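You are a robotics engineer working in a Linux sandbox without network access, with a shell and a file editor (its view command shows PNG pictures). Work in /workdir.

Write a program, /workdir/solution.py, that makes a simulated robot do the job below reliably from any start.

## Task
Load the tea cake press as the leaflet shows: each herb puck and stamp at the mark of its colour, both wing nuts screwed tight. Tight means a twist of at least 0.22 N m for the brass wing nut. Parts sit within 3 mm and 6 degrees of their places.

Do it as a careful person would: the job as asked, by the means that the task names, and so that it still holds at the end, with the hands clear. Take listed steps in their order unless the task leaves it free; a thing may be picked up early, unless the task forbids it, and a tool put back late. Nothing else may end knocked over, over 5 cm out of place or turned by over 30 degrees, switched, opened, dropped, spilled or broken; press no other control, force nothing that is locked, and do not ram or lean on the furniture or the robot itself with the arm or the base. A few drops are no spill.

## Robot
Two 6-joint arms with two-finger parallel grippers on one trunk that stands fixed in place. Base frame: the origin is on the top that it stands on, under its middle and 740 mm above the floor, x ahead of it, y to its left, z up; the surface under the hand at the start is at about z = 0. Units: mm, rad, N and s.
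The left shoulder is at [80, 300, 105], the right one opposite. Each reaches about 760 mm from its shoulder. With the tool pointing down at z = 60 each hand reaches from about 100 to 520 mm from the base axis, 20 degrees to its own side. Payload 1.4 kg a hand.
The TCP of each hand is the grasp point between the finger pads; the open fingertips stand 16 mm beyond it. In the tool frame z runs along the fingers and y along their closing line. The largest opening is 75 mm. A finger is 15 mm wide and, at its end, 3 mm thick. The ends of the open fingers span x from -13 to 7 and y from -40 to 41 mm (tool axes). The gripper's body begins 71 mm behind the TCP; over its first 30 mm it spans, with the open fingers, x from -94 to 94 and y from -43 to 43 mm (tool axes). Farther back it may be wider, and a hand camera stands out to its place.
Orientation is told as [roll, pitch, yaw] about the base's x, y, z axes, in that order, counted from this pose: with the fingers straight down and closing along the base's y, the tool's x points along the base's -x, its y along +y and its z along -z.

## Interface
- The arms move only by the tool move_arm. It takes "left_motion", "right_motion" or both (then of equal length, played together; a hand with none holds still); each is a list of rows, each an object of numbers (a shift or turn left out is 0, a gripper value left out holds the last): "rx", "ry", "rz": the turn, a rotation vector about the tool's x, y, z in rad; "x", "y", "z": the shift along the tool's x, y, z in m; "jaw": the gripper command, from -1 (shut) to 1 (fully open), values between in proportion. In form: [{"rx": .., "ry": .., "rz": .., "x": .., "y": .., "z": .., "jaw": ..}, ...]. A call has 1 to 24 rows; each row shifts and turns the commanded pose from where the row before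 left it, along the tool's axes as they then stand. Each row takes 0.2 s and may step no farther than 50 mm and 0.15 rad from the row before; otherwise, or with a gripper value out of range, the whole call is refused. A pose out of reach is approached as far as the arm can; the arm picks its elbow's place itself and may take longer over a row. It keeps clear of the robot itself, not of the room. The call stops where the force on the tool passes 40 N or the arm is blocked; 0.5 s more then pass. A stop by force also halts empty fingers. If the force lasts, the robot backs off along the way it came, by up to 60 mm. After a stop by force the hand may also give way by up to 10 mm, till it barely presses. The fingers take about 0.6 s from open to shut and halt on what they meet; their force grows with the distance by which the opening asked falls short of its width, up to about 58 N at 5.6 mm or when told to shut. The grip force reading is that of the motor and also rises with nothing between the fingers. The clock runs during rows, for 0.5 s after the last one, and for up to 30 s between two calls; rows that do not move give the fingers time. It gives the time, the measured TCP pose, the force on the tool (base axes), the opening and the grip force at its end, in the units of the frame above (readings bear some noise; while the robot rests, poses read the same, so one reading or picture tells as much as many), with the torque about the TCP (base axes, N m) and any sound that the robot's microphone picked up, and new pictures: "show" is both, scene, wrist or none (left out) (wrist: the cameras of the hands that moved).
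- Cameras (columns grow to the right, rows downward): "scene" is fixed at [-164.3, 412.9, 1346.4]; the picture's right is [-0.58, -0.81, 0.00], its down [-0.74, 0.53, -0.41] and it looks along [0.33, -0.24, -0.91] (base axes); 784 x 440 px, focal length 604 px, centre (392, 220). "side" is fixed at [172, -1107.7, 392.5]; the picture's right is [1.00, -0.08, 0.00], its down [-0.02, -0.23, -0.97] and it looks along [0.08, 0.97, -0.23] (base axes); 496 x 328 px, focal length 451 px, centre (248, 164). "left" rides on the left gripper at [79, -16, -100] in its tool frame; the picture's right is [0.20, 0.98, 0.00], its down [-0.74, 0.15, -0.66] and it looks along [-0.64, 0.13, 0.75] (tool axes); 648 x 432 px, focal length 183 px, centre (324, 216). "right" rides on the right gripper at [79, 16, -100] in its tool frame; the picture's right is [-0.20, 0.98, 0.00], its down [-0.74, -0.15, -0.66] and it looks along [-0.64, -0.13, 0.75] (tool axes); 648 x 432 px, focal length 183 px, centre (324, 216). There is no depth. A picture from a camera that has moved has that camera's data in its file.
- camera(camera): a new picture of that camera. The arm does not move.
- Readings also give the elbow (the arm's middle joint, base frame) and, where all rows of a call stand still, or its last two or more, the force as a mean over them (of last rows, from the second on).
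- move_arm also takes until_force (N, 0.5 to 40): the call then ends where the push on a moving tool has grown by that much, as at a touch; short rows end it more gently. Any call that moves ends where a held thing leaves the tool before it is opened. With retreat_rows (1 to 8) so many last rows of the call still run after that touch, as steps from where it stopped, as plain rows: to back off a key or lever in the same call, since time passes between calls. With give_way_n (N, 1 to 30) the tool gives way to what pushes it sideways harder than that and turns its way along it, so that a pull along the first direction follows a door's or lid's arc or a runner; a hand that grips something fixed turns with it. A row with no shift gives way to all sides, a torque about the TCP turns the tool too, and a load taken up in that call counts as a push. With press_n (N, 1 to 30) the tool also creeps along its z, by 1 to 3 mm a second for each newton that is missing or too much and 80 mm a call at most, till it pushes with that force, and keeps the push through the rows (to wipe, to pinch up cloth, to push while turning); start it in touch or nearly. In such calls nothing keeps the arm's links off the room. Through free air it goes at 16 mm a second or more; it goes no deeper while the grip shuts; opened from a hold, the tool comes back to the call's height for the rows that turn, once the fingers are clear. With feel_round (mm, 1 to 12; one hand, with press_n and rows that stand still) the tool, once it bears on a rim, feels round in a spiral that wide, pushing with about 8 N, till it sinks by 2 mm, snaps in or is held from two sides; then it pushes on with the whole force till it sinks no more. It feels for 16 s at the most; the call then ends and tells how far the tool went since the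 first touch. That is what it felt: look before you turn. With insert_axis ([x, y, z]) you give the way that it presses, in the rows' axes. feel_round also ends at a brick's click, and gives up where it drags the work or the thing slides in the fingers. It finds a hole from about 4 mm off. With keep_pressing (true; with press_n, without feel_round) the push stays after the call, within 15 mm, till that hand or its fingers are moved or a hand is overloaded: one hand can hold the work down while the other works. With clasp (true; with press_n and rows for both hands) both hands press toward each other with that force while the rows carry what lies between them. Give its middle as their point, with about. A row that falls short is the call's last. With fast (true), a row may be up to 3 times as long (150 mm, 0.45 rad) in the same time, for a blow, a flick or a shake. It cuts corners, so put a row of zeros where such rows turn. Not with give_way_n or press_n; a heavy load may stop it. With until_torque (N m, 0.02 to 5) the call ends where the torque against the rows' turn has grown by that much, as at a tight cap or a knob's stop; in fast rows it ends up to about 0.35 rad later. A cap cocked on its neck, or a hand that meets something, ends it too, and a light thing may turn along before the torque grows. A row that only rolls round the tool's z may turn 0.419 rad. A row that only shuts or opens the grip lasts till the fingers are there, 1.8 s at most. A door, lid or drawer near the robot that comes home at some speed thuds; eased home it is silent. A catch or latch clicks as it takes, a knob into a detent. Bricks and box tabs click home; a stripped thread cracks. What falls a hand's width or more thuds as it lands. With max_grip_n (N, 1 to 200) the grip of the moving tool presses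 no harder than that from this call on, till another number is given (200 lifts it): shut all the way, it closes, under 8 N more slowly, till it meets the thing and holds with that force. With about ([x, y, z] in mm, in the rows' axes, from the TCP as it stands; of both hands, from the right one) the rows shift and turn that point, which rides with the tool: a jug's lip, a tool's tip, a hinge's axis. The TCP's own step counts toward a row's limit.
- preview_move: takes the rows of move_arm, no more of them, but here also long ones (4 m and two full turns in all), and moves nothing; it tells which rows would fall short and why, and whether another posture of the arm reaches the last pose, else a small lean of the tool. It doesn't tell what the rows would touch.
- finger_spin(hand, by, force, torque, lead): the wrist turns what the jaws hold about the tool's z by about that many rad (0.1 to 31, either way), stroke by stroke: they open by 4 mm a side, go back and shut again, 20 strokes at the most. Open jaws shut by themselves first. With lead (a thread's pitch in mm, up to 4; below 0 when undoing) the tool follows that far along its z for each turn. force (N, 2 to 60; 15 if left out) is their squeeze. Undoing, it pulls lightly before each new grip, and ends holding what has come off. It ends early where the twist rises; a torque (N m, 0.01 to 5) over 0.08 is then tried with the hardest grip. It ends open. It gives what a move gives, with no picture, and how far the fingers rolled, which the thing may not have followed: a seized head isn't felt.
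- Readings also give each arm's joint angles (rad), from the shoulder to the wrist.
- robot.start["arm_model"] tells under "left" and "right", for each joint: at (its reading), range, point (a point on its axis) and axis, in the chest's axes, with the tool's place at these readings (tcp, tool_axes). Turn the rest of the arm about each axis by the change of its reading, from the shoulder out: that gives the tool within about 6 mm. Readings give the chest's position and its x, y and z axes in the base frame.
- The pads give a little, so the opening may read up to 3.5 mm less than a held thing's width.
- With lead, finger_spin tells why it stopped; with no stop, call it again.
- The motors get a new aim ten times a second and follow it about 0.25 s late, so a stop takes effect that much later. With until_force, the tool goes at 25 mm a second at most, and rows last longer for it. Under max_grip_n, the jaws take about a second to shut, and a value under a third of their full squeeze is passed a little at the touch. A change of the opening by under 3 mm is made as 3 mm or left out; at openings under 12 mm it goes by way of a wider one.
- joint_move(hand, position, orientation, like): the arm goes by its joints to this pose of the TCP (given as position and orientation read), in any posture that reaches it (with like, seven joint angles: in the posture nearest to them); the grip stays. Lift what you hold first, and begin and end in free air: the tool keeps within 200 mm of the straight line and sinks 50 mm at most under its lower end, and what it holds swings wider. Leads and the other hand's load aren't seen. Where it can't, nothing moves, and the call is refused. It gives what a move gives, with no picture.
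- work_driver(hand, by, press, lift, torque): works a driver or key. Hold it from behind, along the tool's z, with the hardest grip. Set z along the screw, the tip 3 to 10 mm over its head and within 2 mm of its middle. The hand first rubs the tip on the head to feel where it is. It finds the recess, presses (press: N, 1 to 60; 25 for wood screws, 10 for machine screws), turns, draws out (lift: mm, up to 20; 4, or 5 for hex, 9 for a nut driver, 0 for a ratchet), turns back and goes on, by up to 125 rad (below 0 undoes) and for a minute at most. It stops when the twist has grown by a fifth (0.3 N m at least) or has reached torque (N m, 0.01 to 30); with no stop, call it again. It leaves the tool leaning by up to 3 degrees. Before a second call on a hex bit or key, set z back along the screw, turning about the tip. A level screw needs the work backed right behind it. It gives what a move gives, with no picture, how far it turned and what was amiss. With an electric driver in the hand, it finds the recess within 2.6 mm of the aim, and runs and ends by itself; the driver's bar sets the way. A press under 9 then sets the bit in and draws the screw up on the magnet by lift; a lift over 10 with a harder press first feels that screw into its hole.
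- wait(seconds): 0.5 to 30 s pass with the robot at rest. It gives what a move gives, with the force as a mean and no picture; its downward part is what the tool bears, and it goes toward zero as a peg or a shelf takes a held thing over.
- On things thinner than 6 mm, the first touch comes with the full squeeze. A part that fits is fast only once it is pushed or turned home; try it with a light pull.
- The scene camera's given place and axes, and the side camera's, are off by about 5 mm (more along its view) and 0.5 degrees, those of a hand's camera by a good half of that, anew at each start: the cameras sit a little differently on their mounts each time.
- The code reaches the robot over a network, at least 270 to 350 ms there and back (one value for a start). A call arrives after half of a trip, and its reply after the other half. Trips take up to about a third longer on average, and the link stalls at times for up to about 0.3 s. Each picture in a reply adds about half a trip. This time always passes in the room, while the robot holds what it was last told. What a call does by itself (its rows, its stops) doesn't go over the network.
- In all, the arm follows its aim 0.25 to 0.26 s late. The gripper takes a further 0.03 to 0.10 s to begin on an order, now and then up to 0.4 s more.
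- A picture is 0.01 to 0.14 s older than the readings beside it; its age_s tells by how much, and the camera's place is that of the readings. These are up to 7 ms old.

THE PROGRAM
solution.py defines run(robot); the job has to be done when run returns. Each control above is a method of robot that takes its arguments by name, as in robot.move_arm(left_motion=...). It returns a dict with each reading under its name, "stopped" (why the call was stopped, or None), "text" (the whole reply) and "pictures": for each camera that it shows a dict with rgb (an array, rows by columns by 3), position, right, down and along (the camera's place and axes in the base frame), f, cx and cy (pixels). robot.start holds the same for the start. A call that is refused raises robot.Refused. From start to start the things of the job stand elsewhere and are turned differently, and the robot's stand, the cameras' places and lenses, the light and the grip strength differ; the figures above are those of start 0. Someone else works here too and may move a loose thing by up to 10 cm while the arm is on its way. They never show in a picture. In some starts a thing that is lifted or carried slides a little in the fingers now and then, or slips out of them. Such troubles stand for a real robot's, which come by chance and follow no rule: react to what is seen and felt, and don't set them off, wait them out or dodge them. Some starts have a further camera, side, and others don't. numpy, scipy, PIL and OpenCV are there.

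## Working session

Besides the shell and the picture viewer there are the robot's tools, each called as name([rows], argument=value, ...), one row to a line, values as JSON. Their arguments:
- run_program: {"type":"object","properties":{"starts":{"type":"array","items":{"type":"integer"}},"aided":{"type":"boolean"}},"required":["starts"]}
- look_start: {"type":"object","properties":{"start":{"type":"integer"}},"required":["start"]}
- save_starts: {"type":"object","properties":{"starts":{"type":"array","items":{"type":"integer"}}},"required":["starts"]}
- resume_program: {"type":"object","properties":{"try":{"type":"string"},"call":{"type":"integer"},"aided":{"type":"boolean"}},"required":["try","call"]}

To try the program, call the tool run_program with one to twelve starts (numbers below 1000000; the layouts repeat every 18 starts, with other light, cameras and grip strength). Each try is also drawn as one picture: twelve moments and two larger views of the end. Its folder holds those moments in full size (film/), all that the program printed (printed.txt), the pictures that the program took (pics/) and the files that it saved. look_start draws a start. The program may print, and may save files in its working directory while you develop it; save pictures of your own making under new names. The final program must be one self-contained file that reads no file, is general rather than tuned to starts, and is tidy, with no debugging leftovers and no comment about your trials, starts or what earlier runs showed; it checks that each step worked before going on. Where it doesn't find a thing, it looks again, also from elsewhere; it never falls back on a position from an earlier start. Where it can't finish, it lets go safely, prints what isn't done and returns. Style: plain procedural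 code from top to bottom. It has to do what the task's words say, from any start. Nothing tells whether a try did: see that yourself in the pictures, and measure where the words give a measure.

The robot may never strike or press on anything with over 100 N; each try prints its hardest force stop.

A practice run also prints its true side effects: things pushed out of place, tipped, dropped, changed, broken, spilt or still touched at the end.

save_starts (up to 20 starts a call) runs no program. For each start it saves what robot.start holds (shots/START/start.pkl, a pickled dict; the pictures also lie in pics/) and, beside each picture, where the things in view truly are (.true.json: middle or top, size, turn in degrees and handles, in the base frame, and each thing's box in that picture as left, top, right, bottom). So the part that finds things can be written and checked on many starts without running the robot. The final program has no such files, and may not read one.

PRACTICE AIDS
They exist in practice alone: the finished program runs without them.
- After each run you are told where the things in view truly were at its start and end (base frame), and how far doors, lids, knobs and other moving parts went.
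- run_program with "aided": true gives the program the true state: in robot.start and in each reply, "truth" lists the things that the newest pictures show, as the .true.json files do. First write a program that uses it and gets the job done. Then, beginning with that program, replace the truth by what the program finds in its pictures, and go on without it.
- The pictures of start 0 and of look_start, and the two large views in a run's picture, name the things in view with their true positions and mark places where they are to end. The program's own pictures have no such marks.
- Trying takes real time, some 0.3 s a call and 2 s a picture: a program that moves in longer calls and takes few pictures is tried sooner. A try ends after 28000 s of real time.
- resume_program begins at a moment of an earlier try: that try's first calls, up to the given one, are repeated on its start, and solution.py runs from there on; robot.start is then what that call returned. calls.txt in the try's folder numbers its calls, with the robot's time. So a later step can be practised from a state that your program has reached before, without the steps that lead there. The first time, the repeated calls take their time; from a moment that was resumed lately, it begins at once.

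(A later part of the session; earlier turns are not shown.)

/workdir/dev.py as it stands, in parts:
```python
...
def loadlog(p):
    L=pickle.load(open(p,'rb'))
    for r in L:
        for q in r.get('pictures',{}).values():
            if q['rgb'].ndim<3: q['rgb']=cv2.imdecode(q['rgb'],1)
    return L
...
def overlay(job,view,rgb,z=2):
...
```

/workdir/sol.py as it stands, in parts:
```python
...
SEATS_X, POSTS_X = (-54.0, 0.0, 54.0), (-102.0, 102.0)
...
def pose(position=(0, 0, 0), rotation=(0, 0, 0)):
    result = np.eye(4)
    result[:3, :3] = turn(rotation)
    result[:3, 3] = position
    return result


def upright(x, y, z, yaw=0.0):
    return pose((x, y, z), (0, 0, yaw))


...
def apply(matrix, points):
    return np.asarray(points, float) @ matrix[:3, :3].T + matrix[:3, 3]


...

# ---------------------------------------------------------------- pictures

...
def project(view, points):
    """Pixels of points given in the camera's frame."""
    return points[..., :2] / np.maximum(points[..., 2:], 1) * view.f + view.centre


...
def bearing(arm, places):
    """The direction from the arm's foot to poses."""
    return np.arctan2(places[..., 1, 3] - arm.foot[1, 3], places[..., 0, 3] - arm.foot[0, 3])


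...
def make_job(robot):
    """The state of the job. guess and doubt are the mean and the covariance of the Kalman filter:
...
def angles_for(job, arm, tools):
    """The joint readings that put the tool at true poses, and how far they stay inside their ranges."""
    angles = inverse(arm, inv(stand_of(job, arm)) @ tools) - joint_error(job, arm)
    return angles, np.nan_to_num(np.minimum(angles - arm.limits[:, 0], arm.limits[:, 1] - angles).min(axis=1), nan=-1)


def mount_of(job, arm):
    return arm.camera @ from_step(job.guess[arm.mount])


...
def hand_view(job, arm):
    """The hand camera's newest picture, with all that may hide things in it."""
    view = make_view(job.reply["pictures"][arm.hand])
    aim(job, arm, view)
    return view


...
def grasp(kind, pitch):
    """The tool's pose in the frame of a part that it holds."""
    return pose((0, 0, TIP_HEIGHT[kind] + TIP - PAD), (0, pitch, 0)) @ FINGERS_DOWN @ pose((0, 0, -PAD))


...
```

resume_program(try="010_start1", call=230, aided=true)

```text
start 1: the program ran to its end; ended at 723 s after 75 calls; force stops 0; side effects: press nut is still touched; picture: runs/011_start1/film.png
truly, at the start (base frame, mm): press bed middle [317.0, 130.0, 59.0], turned -160.0 degrees; mould ring middle [298.0, 506.0, 25.0], turned -114.0 degrees; hawthorn puck middle [304.0, 339.0, 16.0], turned 67.0 degrees; red stamp middle [366.0, -141.0, 27.0], turned 35.0 degrees; mould ring middle [265.0, 430.0, 25.0], turned -114.0 degrees; chrysanthemum puck middle [363.0, 477.0, 16.0], turned -114.0 degrees; yellow stamp middle [398.0, -237.0, 27.0], turned -37.0 degrees; mould ring middle [231.0, 354.0, 25.0], turned -114.0 degrees; mint puck middle [330.0, 402.0, 16.0], turned -114.0 degrees;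 green stamp middle [366.0, -80.0, 27.0], turned -145.0 degrees; press beam middle [386.0, 376.0, 15.0], turned -114.0 degrees; black collar middle [220.0, -98.0, 15.0], turned 153.0 degrees; black collar middle [313.0, -162.0, 15.0], turned 63.0 degrees; brass wing nut middle [276.0, -81.0, 20.0], turned 73.0 degrees; brass wing nut middle [327.0, -228.0, 20.0], turned 169.0 degrees; mould board middle [320.0, 406.0, 6.0], turned -114.0 degrees
truly, at the end (base frame, mm): press bed middle [317.0, 130.0, 59.0], turned -160.0 degrees; mould ring middle [317.0, 131.0, 35.0], turned 82.0 degrees; red stamp middle [369.0, 149.0, 59.0], turned 63.0 degrees; mould ring middle [368.0, 149.0, 35.0], turned 100.0 degrees; yellow stamp middle [317.0, 131.0, 59.0], turned 25.0 degrees; mould ring middle [266.0, 112.0, 35.0], turned -119.0 degrees; green stamp middle [266.0, 112.0, 59.0], turned 114.0 degrees; press beam middle [318.0, 130.0, 91.0], turned -160.0 degrees; black collar middle [413.0, 164.0, 115.0], turned 162.0 degrees; black collar middle [221.0, 96.0, 96.0], turned 43.0 degrees; brass wing nut middle [221.0, 96.0, 115.0], turned -58.0 degrees; brass wing nut middle [327.0, -228.0, 20.0], turned 169.0 degrees; stamp board middle [316.0, -165.0, 6.0], turned -78.0 degrees; mould board middle [320.0, 406.0, 6.0], turned -114.0 degrees; press leaflet middle [582.0, -9.0, 133.0], turned -95.0 degrees
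elbow: [53.9, -298.0, 368.2]
left joints allow a turn about the tool's z of: [3.142, -1.047]
chest position: [0.0, 0.1, 105.0]
chest axes: [[1.0, 0.0, 0.0], [0.0, 1.0, 0.0], [0.0, 0.0, 1.0]]
stopped in row 6 (left hand): the torque grew by the amount asked; the commanded pose is now the measured one
calls 305 pics 23 real 212 s clock 722.5
```

```bash
cd /workdir; grep -v "candidate\| landmark \| part " runs/011_start1/trace.txt | cut -c1-200
```

```text
231 > move_arm left 1 {'max_grip_n': 45} [216.5 88.3 130.4] F [0.5 -0.6 0.0] Mz -0.03 gap 18.80 39.20 
232 > move_arm left 24 {'until_torque': 0.15} [221.2 89.1 129.3] F [2.3 -2.1 0.5] Mz 0.03 gap 18.80 39.30 
232 M [26.0 19.0 3.0] None 38.46 -91.08 None
233 > move_arm left 1  [221.8 89.8 129.3] F [0.4 -0.4 0.3] Mz 0.04 gap 60.90 0.10 
234 > move_arm left 24  [215.1 87.3 130.2] F [1.5 -2.0 0.8] Mz -0.04 gap 60.90 0.10 
235 > move_arm left 1  [215.2 87.5 130.1] F [0.7 -0.8 0.9] Mz -0.02 gap 60.90 0.10 
235 Q 0.52 [102.6 0.3 109.1] -141.28
235 TRUTH [101.8 -0.9 107.0] 0 -141.00 [317.0, 130.0] -160.00
236 > move_arm left 1  [215.6 88.7 128.8] F [0.9 -2.4 0.0] Mz -0.02 gap 60.90 0.10 
237 > move_arm left 1  [217.1 88.6 130.3] F [-0.5 1.0 -0.1] Mz 0.02 gap 60.90 0.00 
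238 > move_arm left 1  [216.4 87.9 130.4] F [0.7 -0.9 0.0] Mz 0.00 gap 60.90 0.00 
239 > move_arm left 1  [215.9 88.6 129.1] F [-0.9 0.8 -1.2] Mz 0.00 gap 60.90 0.10 
240 > move_arm left 1 {'max_grip_n': 45} [216.1 88.4 129.1] F [1.3 -1.6 1.4] Mz -0.03 gap 18.80 39.50 
241 > move_arm left 24 {'until_torque': 0.15} [221.6 89.7 128.4] F [-2.5 1.9 0.4] Mz 0.01 gap 18.80 39.10 
241 M [-13.0 -16.0 1.0] None 38.45 -91.28 None
242 > move_arm left 1  [221.2 89.3 128.5] F [-0.4 -0.8 0.8] Mz 0.03 gap 60.90 0.10 
243 > move_arm left 24  [215.5 89.2 128.1] F [1.3 -2.0 0.5] Mz -0.01 gap 60.90 0.10 
244 > move_arm left 1  [215.4 89.1 128.0] F [-0.6 -0.2 0.3] Mz -0.02 gap 60.90 0.10 
244 Q 0.62 [103.0 0.6 108.2] -141.18
244 TRUTH [101.8 -0.9 107.0] 0 38.00 [317.0, 130.0] -160.00
245 > move_arm left 1  [216.2 88.5 129.1] F [-0.6 1.1 0.1] Mz -0.03 gap 60.90 0.00 
246 > move_arm left 1 {'max_grip_n': 45} [216.4 88.4 129.4] F [-0.3 0.3 1.1] Mz 0.01 gap 18.80 40.10 
247 > move_arm left 24 {'until_torque': 0.15} [221.4 89.2 128.6] F [-2.4 2.4 -0.3] Mz 0.07 gap 18.80 39.70 
247 M [-14.0 -16.0 7.0] None 38.32 -90.92 None
248 > move_arm left 1  [221.5 88.5 129.0] F [0.5 -0.6 0.5] Mz 0.03 gap 60.70 0.00 
249 > move_arm left 24  [216.1 88.5 129.1] F [1.0 0.0 -0.1] Mz -0.07 gap 60.70 0.10 
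250 > move_arm left 1  [216.4 88.6 129.1] F [-0.9 -0.2 0.0] Mz 0.01 gap 60.70 0.00 
250 Q 0.56 [102.2 0.3 107.3] -141.50
250 TRUTH [101.8 -0.9 106.0] 0 -142.00 [317.0, 130.0] -160.00
251 > move_arm left 1  [216.7 88.7 128.2] F [1.6 -0.9 1.0] Mz -0.01 gap 60.70 0.00 
252 > move_arm left 1 {'max_grip_n': 45} [216.9 88.8 128.1] F [0.0 0.2 -0.1] Mz 0.00 gap 18.80 39.40 
253 > move_arm left 24 {'until_torque': 0.15} [220.7 88.9 127.4] F [-1.2 0.2 1.2] Mz 0.06 gap 18.80 39.00 
253 M [-6.0 -10.0 6.0] None 38.84 -90.50 None
254 > move_arm left 1  [220.8 89.0 127.8] F [0.4 0.0 -1.0] Mz 0.01 gap 61.00 0.00 
255 > move_arm left 24  [216.6 86.5 128.2] F [-1.0 1.7 -0.7] Mz -0.03 gap 61.00 0.00 
256 > move_arm left 1  [216.6 86.5 128.2] F [1.7 -0.7 -0.1] Mz -0.01 gap 61.00 0.00 
256 Q 0.61 [103.1 1.0 106.8] -141.16
256 TRUTH [101.8 -0.9 105.0] 0 39.00 [317.0, 130.0] -160.00
257 > move_arm left 1  [215.3 88.2 127.2] F [-0.6 1.7 -1.4] Mz 0.01 gap 61.00 0.20 
258 > move_arm left 1  [216.2 87.8 127.1] F [-0.4 0.4 -0.6] Mz 0.00 gap 61.00 0.00 
259 > move_arm left 1 {'max_grip_n': 45} [215.7 87.9 127.2] F [-0.7 -0.8 0.0] Mz 0.01 gap 18.80 39.20 
260 > move_arm left 24 {'until_torque': 0.15} [221.4 89.1 126.7] F [0.1 0.5 -0.9] Mz 0.09 gap 18.80 39.60 
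260 M [21.0 21.0 9.0] None 38.33 -91.04 None
261 > move_arm left 1  [221.4 88.4 126.6] F [-0.8 0.8 0.0] Mz 0.01 gap 61.00 0.00 
262 > move_arm left 24  [215.1 89.3 126.0] F [-2.0 2.4 -1.4] Mz -0.04 gap 61.00 0.20 
263 > move_arm left 1  [215.0 89.2 126.1] F [0.1 1.3 -0.7] Mz -0.01 gap 61.00 0.00 
263 Q 0.52 [102.3 0.5 105.3] -141.62
263 TRUTH [101.8 -0.9 104.0] 0 -141.00 [317.0, 130.0] -160.00
264 > move_arm left 1  [216.6 88.5 126.2] F [0.3 -0.9 1.2] Mz 0.02 gap 61.00 0.10 
265 > move_arm left 1 {'max_grip_n': 45} [216.1 88.2 126.2] F [0.6 -0.9 -0.8] Mz -0.01 gap 18.80 39.20 
266 > move_arm left 24 {'until_torque': 0.15} [221.0 89.1 125.2] F [-3.0 2.5 -0.5] Mz 0.11 gap 18.80 39.20 
266 M [-26.0 -13.0 11.0] None 38.96 -90.71 None
267 > move_arm left 1  [221.7 89.5 125.6] F [-0.5 1.0 -0.8] Mz 0.03 gap 60.60 0.10 
268 > move_arm left 24  [213.8 88.1 126.1] F [1.3 -1.0 1.6] Mz -0.03 gap 60.60 0.20 
269 > move_arm left 1  [213.7 88.1 126.0] F [0.3 0.3 0.7] Mz 0.00 gap 60.60 0.10 
269 Q 0.57 [102.0 0.4 104.3] -141.15
269 TRUTH [101.8 -0.9 104.0] 0 39.00 [317.0, 130.0] -160.00
270 > move_arm left 1  [217.1 88.8 124.5] F [-2.6 1.6 -2.1] Mz 0.04 gap 60.60 0.10 
271 > move_arm left 1 {'max_grip_n': 45} [217.0 88.8 124.6] F [0.0 -0.1 -0.2] Mz -0.04 gap 18.80 39.50 
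272 > move_arm left 24 {'until_torque': 0.15} [217.3 90.1 124.8] F [0.5 1.5 0.2] Mz -0.06 gap 18.80 38.80 stopped in row 6 (left hand): the torque grew by the amount asked; the commanded pose is now t
272 M [4.0 15.0 -6.0] None -176.90 52.55 stopped in row 6 (left hand): the torque grew by the amount asked; the commanded pose is now the measured one
273 > move_arm left 1  [217.2 90.1 124.8] F [-1.2 0.6 -0.3] Mz -0.05 gap 18.80 38.80 
273 TRUTH [101.8 -0.9 104.0] 0 3.00 [317.0, 130.0] -160.00
273 M [15.0 3.0 -5.0] [-0.27, 0.67, -0.03] -177.02 52.45 None
274 > move_arm left 1  [217.3 90.3 124.9] F [-0.5 -0.6 1.7] Mz 0.15 gap 18.80 38.90 
274 M [-5.0 -14.0 15.0] None -179.99 49.39 None
275 > move_arm left 1  [217.4 90.3 124.9] F [-0.2 -2.1 1.1] Mz 0.08 gap 18.80 39.40 
275 TRUTH [101.8 -0.9 103.0] 0 0.00 [317.0, 130.0] -160.00
275 M [2.0 -1.0 8.0] [0.1, -1.39, 1.21] -179.99 49.37 None
276 > move_arm left 1  [217.5 90.4 124.9] F [-1.2 -1.5 1.4] Mz 0.12 gap 18.80 39.60 
276 M [0.0 -13.0 12.0] None 176.44 45.77 None
277 > move_arm left 1  [217.5 90.5 124.9] F [-0.5 -0.8 1.3] Mz 0.09 gap 18.80 39.50 
277 TRUTH [101.8 -0.9 103.0] 0 -3.00 [317.0, 130.0] -160.00
277 M [7.0 -12.0 9.0] [-0.49, -1.1, 1.33] 176.22 45.53 None
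278 > move_arm left 1  [217.4 90.5 125.0] F [1.5 -3.0 2.1] Mz 0.18 gap 18.80 39.70 
278 M [11.0 6.0 18.0] None 172.33 41.64 None
279 > move_arm left 1  [217.2 90.3 124.9] F [-0.6 -0.3 0.8] Mz 0.09 gap 18.80 39.10 
279 TRUTH [101.8 -0.9 103.0] 0 -7.00 [317.0, 130.0] -160.00
279 M [4.0 2.0 9.0] [-0.31, -0.38, -0.08] 172.21 41.65 None
280 > move_arm left 1  [217.5 90.5 125.0] F [1.1 -1.9 3.0] Mz 0.20 gap 18.80 39.10 
280 M [6.0 -8.0 20.0] None 168.33 37.68 None
281 > move_arm left 1  [217.3 90.4 124.9] F [0.1 0.0 0.7] Mz 0.07 gap 18.80 38.80 
281 TRUTH [101.8 -0.9 103.0] 0 -11.00 [317.0, 130.0] -160.00
281 M [2.0 -2.0 7.0] [-0.52, -0.14, 0.13] 168.05 37.51 None
282 > move_arm left 1  [217.7 90.6 124.9] F [-1.6 0.1 -0.1] Mz 0.20 gap 18.80 39.70 
282 M [15.0 -15.0 20.0] None 164.29 33.66 None
283 > move_arm left 1  [217.8 90.6 125.0] F [-0.3 -1.6 0.0] Mz 0.09 gap 18.80 39.00 
283 TRUTH [101.8 -0.9 103.0] 0 -15.00 [317.0, 130.0] -160.00
283 M [17.0 -5.0 9.0] [-0.22, -1.42, 0.19] 164.11 33.57 None
284 > move_arm left 1  [217.4 90.2 125.0] F [-2.5 2.8 0.3] Mz 0.17 gap 18.80 39.20 
284 M [-13.0 -7.0 17.0] None 160.29 29.97 None
285 > move_arm left 1  [217.5 90.3 125.1] F [0.5 0.2 0.1] Mz 0.12 gap 18.80 39.40 
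285 TRUTH [101.8 -0.9 103.0] 0 -19.00 [317.0, 130.0] -160.00
285 M [-3.0 5.0 12.0] [-0.61, -0.08, 0.02] 160.40 29.98 None
286 > move_arm left 1  [217.7 90.3 125.1] F [-0.9 1.7 0.0] Mz 0.14 gap 18.80 38.90 
286 M [-12.0 -6.0 14.0] None 156.64 26.36 None
287 > move_arm left 1  [217.8 90.4 125.1] F [-0.2 0.4 -0.5] Mz 0.17 gap 18.80 38.50 
287 TRUTH [101.8 -0.9 103.0] 0 -23.00 [317.0, 130.0] -160.00
287 M [-9.0 5.0 17.0] [-0.37, 0.04, 0.06] 156.64 26.33 None
288 > move_arm left 1  [218.3 90.7 125.0] F [0.9 -3.7 2.0] Mz 0.20 gap 18.80 39.30 
288 M [8.0 -19.0 20.0] None 152.66 22.22 None
289 > move_arm left 1  [218.4 90.8 125.0] F [-0.3 -1.2 0.2] Mz 0.11 gap 18.80 39.00 
289 TRUTH [101.8 -0.9 103.0] 0 -27.00 [317.0, 130.0] -160.00
289 M [9.0 -3.0 11.0] [0.06, -1.39, 0.76] 152.38 21.91 None
290 > move_arm left 1  [217.7 90.4 125.0] F [2.7 -1.6 1.6] Mz 0.18 gap 18.80 38.10 
290 M [-5.0 9.0 18.0] None 148.56 18.45 None
291 > move_arm left 1  [217.7 90.4 125.0] F [1.1 -0.7 0.8] Mz 0.11 gap 18.80 39.10 
291 TRUTH [101.8 -0.9 103.0] 0 -30.00 [317.0, 130.0] -160.00
291 M [-10.0 11.0 11.0] [1.2, -1.24, 0.71] 148.56 18.45 None
292 > move_arm left 1  [218.2 90.7 125.0] F [-0.9 -0.8 0.3] Mz 0.23 gap 18.80 39.10 
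292 M [-4.0 -4.0 23.0] None 144.70 14.60 None
293 > move_arm left 1  [218.1 90.6 124.9] F [-0.7 0.0 0.3] Mz 0.16 gap 18.80 38.50 
293 TRUTH [101.8 -0.9 103.0] 0 -34.00 [317.0, 130.0] -160.00
293 M [-3.0 4.0 16.0] [-0.1, 0.05, -0.05] 144.64 14.55 None
294 > move_arm left 1  [218.3 90.6 124.7] F [-1.6 1.0 0.4] Mz 0.21 gap 18.80 39.20 
294 M [-9.0 -16.0 21.0] None 140.72 10.80 None
295 > move_arm left 1  [218.3 90.6 124.7] F [-0.9 1.0 0.5] Mz 0.15 gap 18.80 38.80 
295 TRUTH [101.8 -0.9 103.0] 0 -38.00 [317.0, 130.0] -160.00
295 M [-13.0 2.0 15.0] [-1.28, 0.95, 0.02] 140.66 10.74 None
296 > move_arm left 1  [218.2 90.5 124.8] F [0.7 -3.3 0.6] Mz 0.26 gap 18.80 39.00 
296 M [10.0 -18.0 26.0] None 136.68 6.85 None
297 > move_arm left 1  [218.3 90.6 124.8] F [0.8 -1.6 1.2] Mz 0.11 gap 18.80 38.50 
297 TRUTH [101.8 -0.9 103.0] 0 -42.00 [317.0, 130.0] -160.00
297 M [4.0 5.0 11.0] [0.72, -1.74, 0.76] 136.56 6.78 None
298 > move_arm left 1  [218.2 90.5 124.8] F [1.0 -3.0 1.2] Mz 0.19 gap 18.80 39.00 
298 M [13.0 12.0 19.0] None 132.53 2.92 None
299 > move_arm left 1  [218.2 90.5 124.8] F [1.3 -1.1 0.7] Mz 0.17 gap 18.80 39.00 
299 TRUTH [101.8 -0.9 103.0] 0 -46.00 [317.0, 130.0] -160.00
299 M [2.0 8.0 17.0] [0.7, -1.69, 1.09] 132.42 2.81 None
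300 > move_arm left 1  [218.1 90.4 124.7] F [0.0 0.1 -0.1] Mz 0.23 gap 18.80 39.20 
300 M [1.0 -22.0 23.0] None 128.84 -0.61 None
301 > move_arm left 1  [218.2 90.4 124.7] F [-1.5 -0.6 0.1] Mz 0.16 gap 18.80 39.50 
301 TRUTH [101.8 -0.9 103.0] 0 -50.00 [317.0, 130.0] -160.00
301 M [1.0 -6.0 16.0] [-0.58, -0.19, -0.19] 128.84 -0.62 None
302 > move_arm left 1  [218.5 90.4 124.7] F [-0.5 0.3 -0.5] Mz 0.25 gap 18.80 39.00 
302 M [-8.0 15.0 25.0] None 124.47 -4.87 None
303 > move_arm left 1  [218.5 90.5 124.7] F [-1.6 1.1 0.5] Mz 0.13 gap 18.80 39.20 
303 TRUTH [101.8 -0.9 103.0] 0 -54.00 [317.0, 130.0] -160.00
303 M [-5.0 1.0 13.0] [-0.77, 0.55, -0.1] 124.47 -4.88 None
304 > move_arm left 1  [218.5 90.4 124.7] F [0.2 -0.9 0.1] Mz 0.23 gap 18.80 39.10 
304 M [-1.0 8.0 23.0] None 120.72 -8.49 None
305 > move_arm left 1  [218.6 90.4 124.7] F [-0.6 -0.2 0.3] Mz 0.16 gap 18.80 39.20 
305 TRUTH [101.8 -0.9 103.0] 0 -58.00 [317.0, 130.0] -160.00
```

```bash
cd /workdir; ls v | head -80; ls runs/001_start0/pics 2>/dev/null | head -30
```

```text
OB.pkl
OB2.pkl
V.pkl
V1.pkl
a.png
b.png
g1.txt
g2.txt
leaf.png
m.png
meas.pkl
nuts.pkl
o10.png
o13.png
o14.png
o15.png
o16.png
o17.png
o18.png
o19.png
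o2.png
o20.png
o21.png
o23.png
o24.png
o25.png
o3.png
o4.png
o5.png
o6.png
o7.png
o8.png
o9.png
scenes0.png
scenes1.png
scenes2.png
```

View /workdir/v/leaf.png

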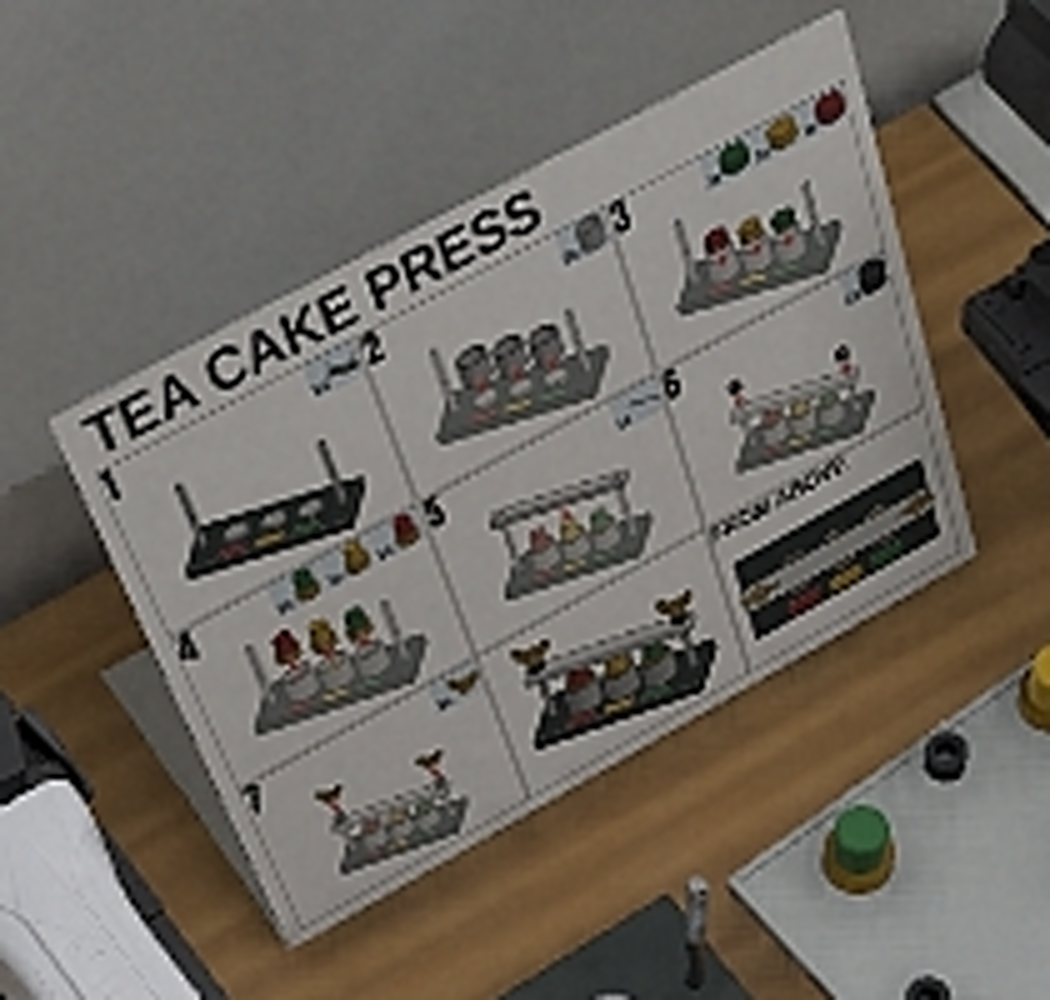

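```bash
cd /workdir; cat > t_held.py <<'EOF'
import sys,pickle,cv2,sol
from sol import *
from dev import *
L=loadlog(f'runs/{sys.argv[1]}/log.pkl'); by={r['call'][0]:r for r in L}
tiles=[]
for n in map(int,sys.argv[2:]):
    r=by[n]; job=pickle.loads(by[n+1]['job']); job.reply=r
    arm=[a for a in job.arms if a.hand in r['pictures']][0]
    v=hand_view(job,arm); rgb=r['pictures'][arm.hand]['rgb']; z=4
    im=overlay(job,v,np.uint8(np.clip(rgb*1.25,0,255)),z)
    c=project(v,apply(inv(mount_of(job,arm)),[[0,0,14]]))[0]*z
    x,y=int(c[0]),int(c[1]); t=im[max(y-210,0):y+210,x-240:x+240].copy()
    t=cv2.resize(t,(480,420)); cv2.putText(t,str(n),(5,20),0,.7,(0,255,255),2); tiles.append(t)
while len(tiles)%3: tiles.append(tiles[0]*0)
cv2.imwrite('v/a.png',np.vstack([np.hstack(tiles[i:i+3]) for i in range(0,len(tiles),3)]))
EOF
python t_held.py 008_start1 41 52 89 101 126 139
```

```text
(no output)
```

View /workdir/v/a.png

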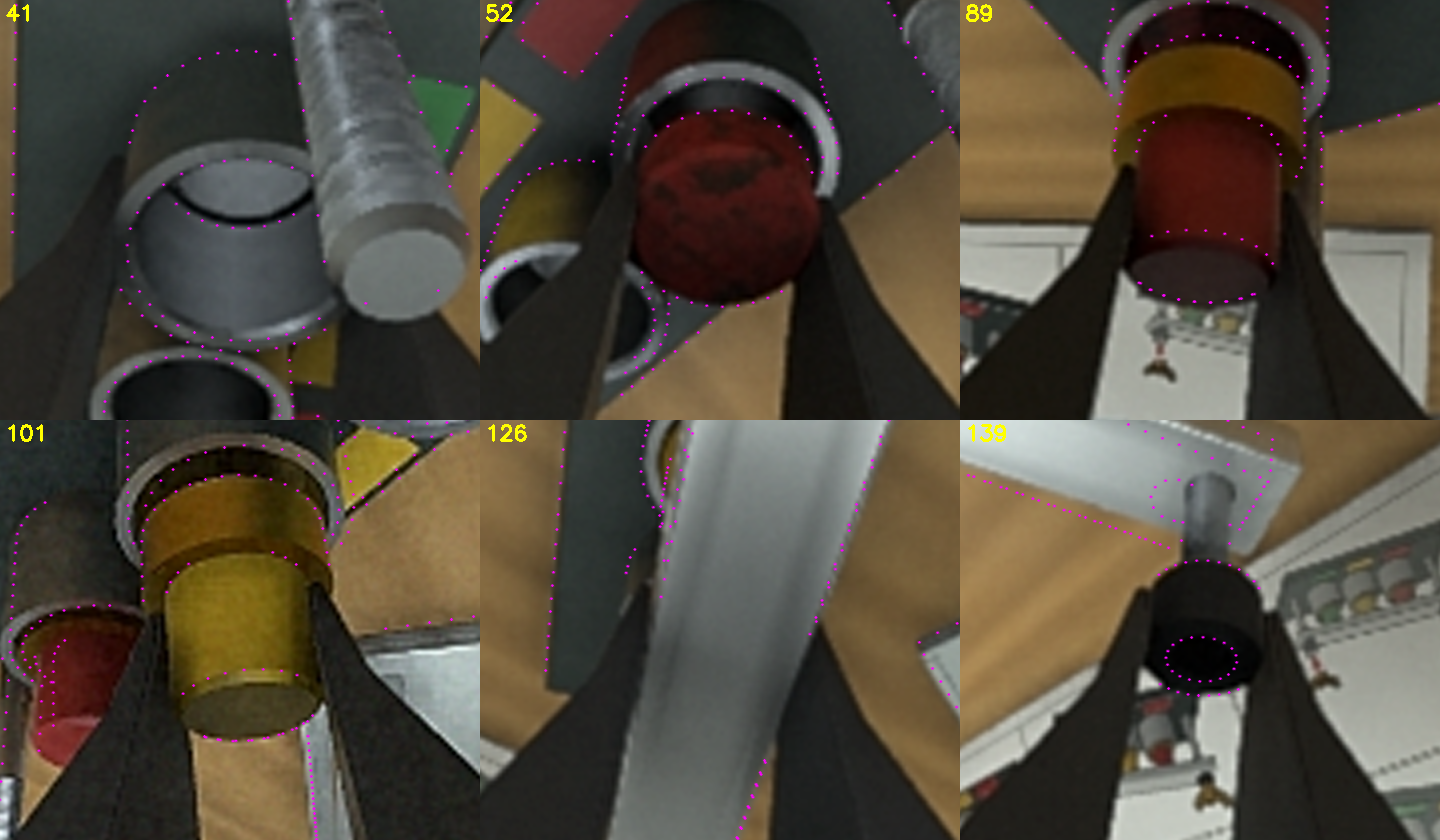

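```bash
cd /workdir; cat > t_reach.py <<'EOF'
import pickle,sol
from sol import *
from dev import *
BEDS=[(353,119,-90),(317,130,-160),(257,182,135),(279,140,-3),(333,181,79),(234,87,159),(271,82,-161),(311,202,18),(218,80,-25),(240,153,170),(280,177,-7),(171,103,179),(336,160,-129),(224,89,144),(235,133,95),(279,154,26),(215,135,142),(228,106,-32)]
L=loadlog('runs/008_start1/log.pkl'); job=make_job(SimpleNamespace(start=L[0]))
print(job.arms[0].limits)
T=np.radians(np.arange(-120,121,5))
for n,(x,y,a) in enumerate(BEDS):
    for px in POSTS_X:
        p=(upright(x,y,0,np.radians(a))@pose((px,0,114.5)))[:3,3]; out=[]
        for arm in job.arms:
            r=norm(p[:2]-arm.foot[:2,3]); o='r%3d'%r
            if r>470: out.append(o); continue
            for pitch in (0,-.24,-.36):
                b=bearing(arm,pose(p))
                tools=np.array([upright(*p,b+t)@grasp('nut',pitch) for t in T])
                q,room=angles_for(job,arm,tools); m=np.minimum(q-arm.limits[:,0],arm.limits[:,1]-q)
                k=np.abs(T)<=np.radians(91)
                o+=' | %5.2f %s'%(room[k].min(), np.nanmin(m[k],axis=0).argmin() if room[k].min()>-1 else '-')
            out.append(o)
        print(n,p[:2].round(),*out,sep='   ')
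EOF
python t_reach.py
```

```text
[[-2.58  3.02]
 [-1.54  2.06]
 [ 0.03  3.05]
 [-1.54  1.54]
 [ 0.03  3.11]
 [-2.06  2.06]]
0   [353. 221.]   r303 |  0.14 3 |  0.16 3 |  0.13 3   r597
0   [353.  17.]   r407 | -0.18 3 |  0.00 3 | -0.02 3   r431 | -3.43 - | -3.37 - | -3.35 -
1   [413. 165.]   r377 | -0.02 3 |  0.07 3 |  0.05 3   r583
1   [221.  95.]   r260 |  0.18 3 |  0.16 3 |  0.14 3   r426 | -3.51 - | -3.54 - | -3.53 -
2   [329. 110.]   r329 |  0.10 3 |  0.14 3 |  0.12 3   r490
2   [185. 254.]   r133 |  0.05 3 |  0.02 3 | -0.03 3   r567
3   [177. 145.]   r194 |  0.14 3 |  0.12 3 |  0.09 3   r460 | -1.00 - | -3.46 - | -3.44 -
3   [381. 135.]   r361 |  0.03 3 |  0.10 3 |  0.08 3   r540
4   [314.  81.]   r335 |  0.09 3 |  0.13 3 |  0.11 3   r457 | -2.75 - | -3.37 - | -3.44 -
4   [352. 281.]   r293 |  0.15 3 |  0.16 3 |  0.14 3   r650
5   [329.  50.]   r367 |  0.01 3 |  0.09 3 |  0.07 3   r441 | -3.09 - | -3.37 - | -3.35 -
5   [139. 124.]   r193 |  0.14 3 |  0.12 3 |  0.09 3   r430 | -1.00 - | -3.46 - | -3.44 -
6   [367. 115.]   r358 |  0.04 3 |  0.10 3 |  0.08 3   r516
6   [175.  49.]   r276 |  0.17 3 |  0.16 3 |  0.14 3   r367 | -3.60 - | -3.54 - | -3.52 -
7   [214. 170.]   r201 |  0.15 3 |  0.13 3 |  0.10 3   r494
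7   [408. 234.]   r354 |  0.05 3 |  0.11 3 |  0.09 3   r636
8   [126. 123.]   r188 |  0.14 3 |  0.11 3 |  0.08 3   r428 | -1.00 - | -3.46 - | -3.44 -
8   [310.  37.]   r363 |  0.03 3 |  0.10 3 |  0.08 3   r419 | -3.43 - | -3.46 - | -3.44 -
9   [340. 135.]   r325 |  0.11 3 |  0.14 3 |  0.12 3   r517
9   [140. 171.]   r151 |  0.08 3 |  0.05 3 |  0.02 3   r477
10   [179. 189.]   r162 |  0.10 3 |  0.07 3 |  0.04 3   r503
10   [381. 165.]   r348 |  0.06 3 |  0.12 3 |  0.10 3   r564
11   [273. 101.]   r291 |  0.15 3 |  0.16 3 |  0.14 3   r454 | -2.84 - | -3.37 - | -3.44 -
11   [ 69. 105.]   r195 |  0.14 3 |  0.12 3 |  0.09 3   r404 | -2.30 - | -2.27 - | -2.21 -
12   [400. 239.]   r345 |  0.07 3 |  0.12 3 |  0.10 3   r637
12   [272.  81.]   r304 |  0.14 3 |  0.16 3 |  0.13 3   r435 | -3.26 - | -3.46 - | -3.44 -
13   [307.  29.]   r366 |  0.02 3 |  0.09 3 |  0.07 3   r411 | -3.51 - | -3.46 - | -3.44 -
13   [141. 149.]   r171 |  0.12 3 |  0.09 3 |  0.05 3   r456 | -1.00 - | -3.46 - | -3.44 -
14   [244.  31.]   r325 |  0.11 3 |  0.14 3 |  0.12 3   r378 | -3.60 - | -3.54 - | -3.52 -
14   [226. 235.]   r178 |  0.12 3 |  0.10 3 |  0.06 3   r559
15   [187. 109.]   r229 |  0.17 3 |  0.15 3 |  0.12 3   r428 | -3.43 - | -3.54 - | -3.53 -
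15   [371. 199.]   r326 |  0.11 3 |  0.14 3 |  0.12 3   r587
16   [295.  72.]   r327 |  0.10 3 |  0.14 3 |  0.12 3   r440 | -3.18 - | -3.37 - | -3.35 -
16   [135. 198.]   r126 |  0.04 3 |  0.00 3 | -0.04 3   r503
17   [141. 160.]   r162 |  0.10 3 |  0.07 3 |  0.04 3   r467 | -1.00 - | -1.00 - | -3.44 -
17   [315.  52.]   r355 |  0.05 3 |  0.11 3 |  0.09 3   r434 | -3.34 - | -3.37 - | -3.35 -
```

```bash
cd /workdir; cat > /tmp/t.py <<'EOF'
import sys; sys.path.insert(0,'/workdir')
import pickle,sol
from sol import *
from dev import *
L=loadlog('runs/008_start1/log.pkl'); job=make_job(SimpleNamespace(start=L[0]))
arm=job.arms[1]; print(arm.limits.T, arm.at); print(arm.axes)
p=np.array([244,31,114.5]); b=bearing(arm,pose(p))
for t in np.radians([-90,-60,-30,0,30,60,90]):
    print(angles_for(job,arm,upright(*p,b+t)@grasp('nut',-.24)))
print(L[0]['arm_model']['right']); print(L[0]['arm_model']['left'])
EOF
python /tmp/t.py
```

```text
[[-2.58 -1.54  0.03 -1.54  0.03 -2.06]
 [ 3.02  2.06  3.05  1.54  3.11  2.06]] [0.   0.43 1.27 1.44 1.57 0.01]
[[ 0.  0.  1.]
 [-0.  1.  0.]
 [-0.  1.  0.]
 [-0.  1.  0.]
 [-1. -0. -0.]
 [ 0.  0. -1.]]
(array([[1.06, 0.42, 1.25, 1.46, 1.81, 1.57]]), array([0.07]))
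(array([[1.06, 0.39, 1.31, 1.33, 1.78, 1.03]]), array([0.21]))
(array([[1.06, 0.36, 1.35, 1.23, 1.69, 0.51]]), array([0.31]))
(array([[1.06, 0.35, 1.36, 1.19, 1.57, 0.  ]]), array([0.35]))
(array([[nan, nan, nan, nan, nan, nan]]), array([-1.]))
(array([[1.06, 0.39, 1.31, 1.33, 1.36, 5.25]]), array([-3.19]))
(array([[1.07, 0.42, 1.25, 1.47, 1.33, 4.72]]), array([-2.66]))
{'at': [0.00384, 0.43406, 0.0, 1.27095, 1.43553, 1.56835, 0.00628], 'range': [[-2.58309, 3.01942], [-1.53589, 2.05949], [0.0, 0.0], [0.03491, 3.05433], [-1.53589, 1.53589], [0.03491, 3.10669], [-2.05949, 2.05949]], 'point': [[60.0, -300.0, -40.9], [80.0, -299.9, 0.0], [80.0, -299.9, 0.0], [191.0, -299.5, 239.6], [441.8, -298.5, 266.2], [481.4, -298.4, 192.3], [442.0, -298.4, 156.9]], 'axis': [[0.0, 0.0, 1.0], [-0.0038, 1.0, 0.0], [0.0, 0.0, 0.0], [-0.0038, 1.0, 0.0], [-0.0038, 1.0, 0.0], [-1.0, -0.0038, -0.0011], [0.0011, 0.0025, -1.0]], 'slides': [False, False, False, False, False, False, False], 'tcp': [398.1, -298.0, 25.9], 'tool_axes': [[-1.0, 0.0024, -0.0011], [0.0024, 1.0, 0.0025], [0.0011, 0.0025, -1.0]]}
{'at': [0.00471, 0.43197, 0.0, 1.30376, 1.4029, 1.56696, 0.00559], 'range': [[-2.58309, 3.01942], [-1.53589, 2.05949], [0.0, 0.0], [0.03491, 3.05433], [-1.53589, 1.53589], [0.03491, 3.10669], [-2.05949, 2.05949]], 'point': [[60.0, 300.0, -40.9], [80.0, 299.9, 0.0], [80.0, 299.9, 0.0], [190.5, 299.4, 239.8], [442.1, 298.2, 258.7], [481.8, 298.0, 184.9], [442.4, 298.1, 149.4]], 'axis': [[0.0, 0.0, -1.0], [0.0047, 1.0, 0.0], [0.0, 0.0, 0.0], [0.0047, 1.0, 0.0], [0.0047, 1.0, 0.0], [1.0, -0.0047, 0.0029], [-0.0029, 0.0038, 1.0]], 'slides': [False, False, False, False, False, False, False], 'tcp': [398.8, 297.5, 18.3], 'tool_axes': [[-1.0, -0.0008, -0.0029], [-0.0008, 1.0, -0.0038], [0.0029, -0.0038, -1.0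]]}
```

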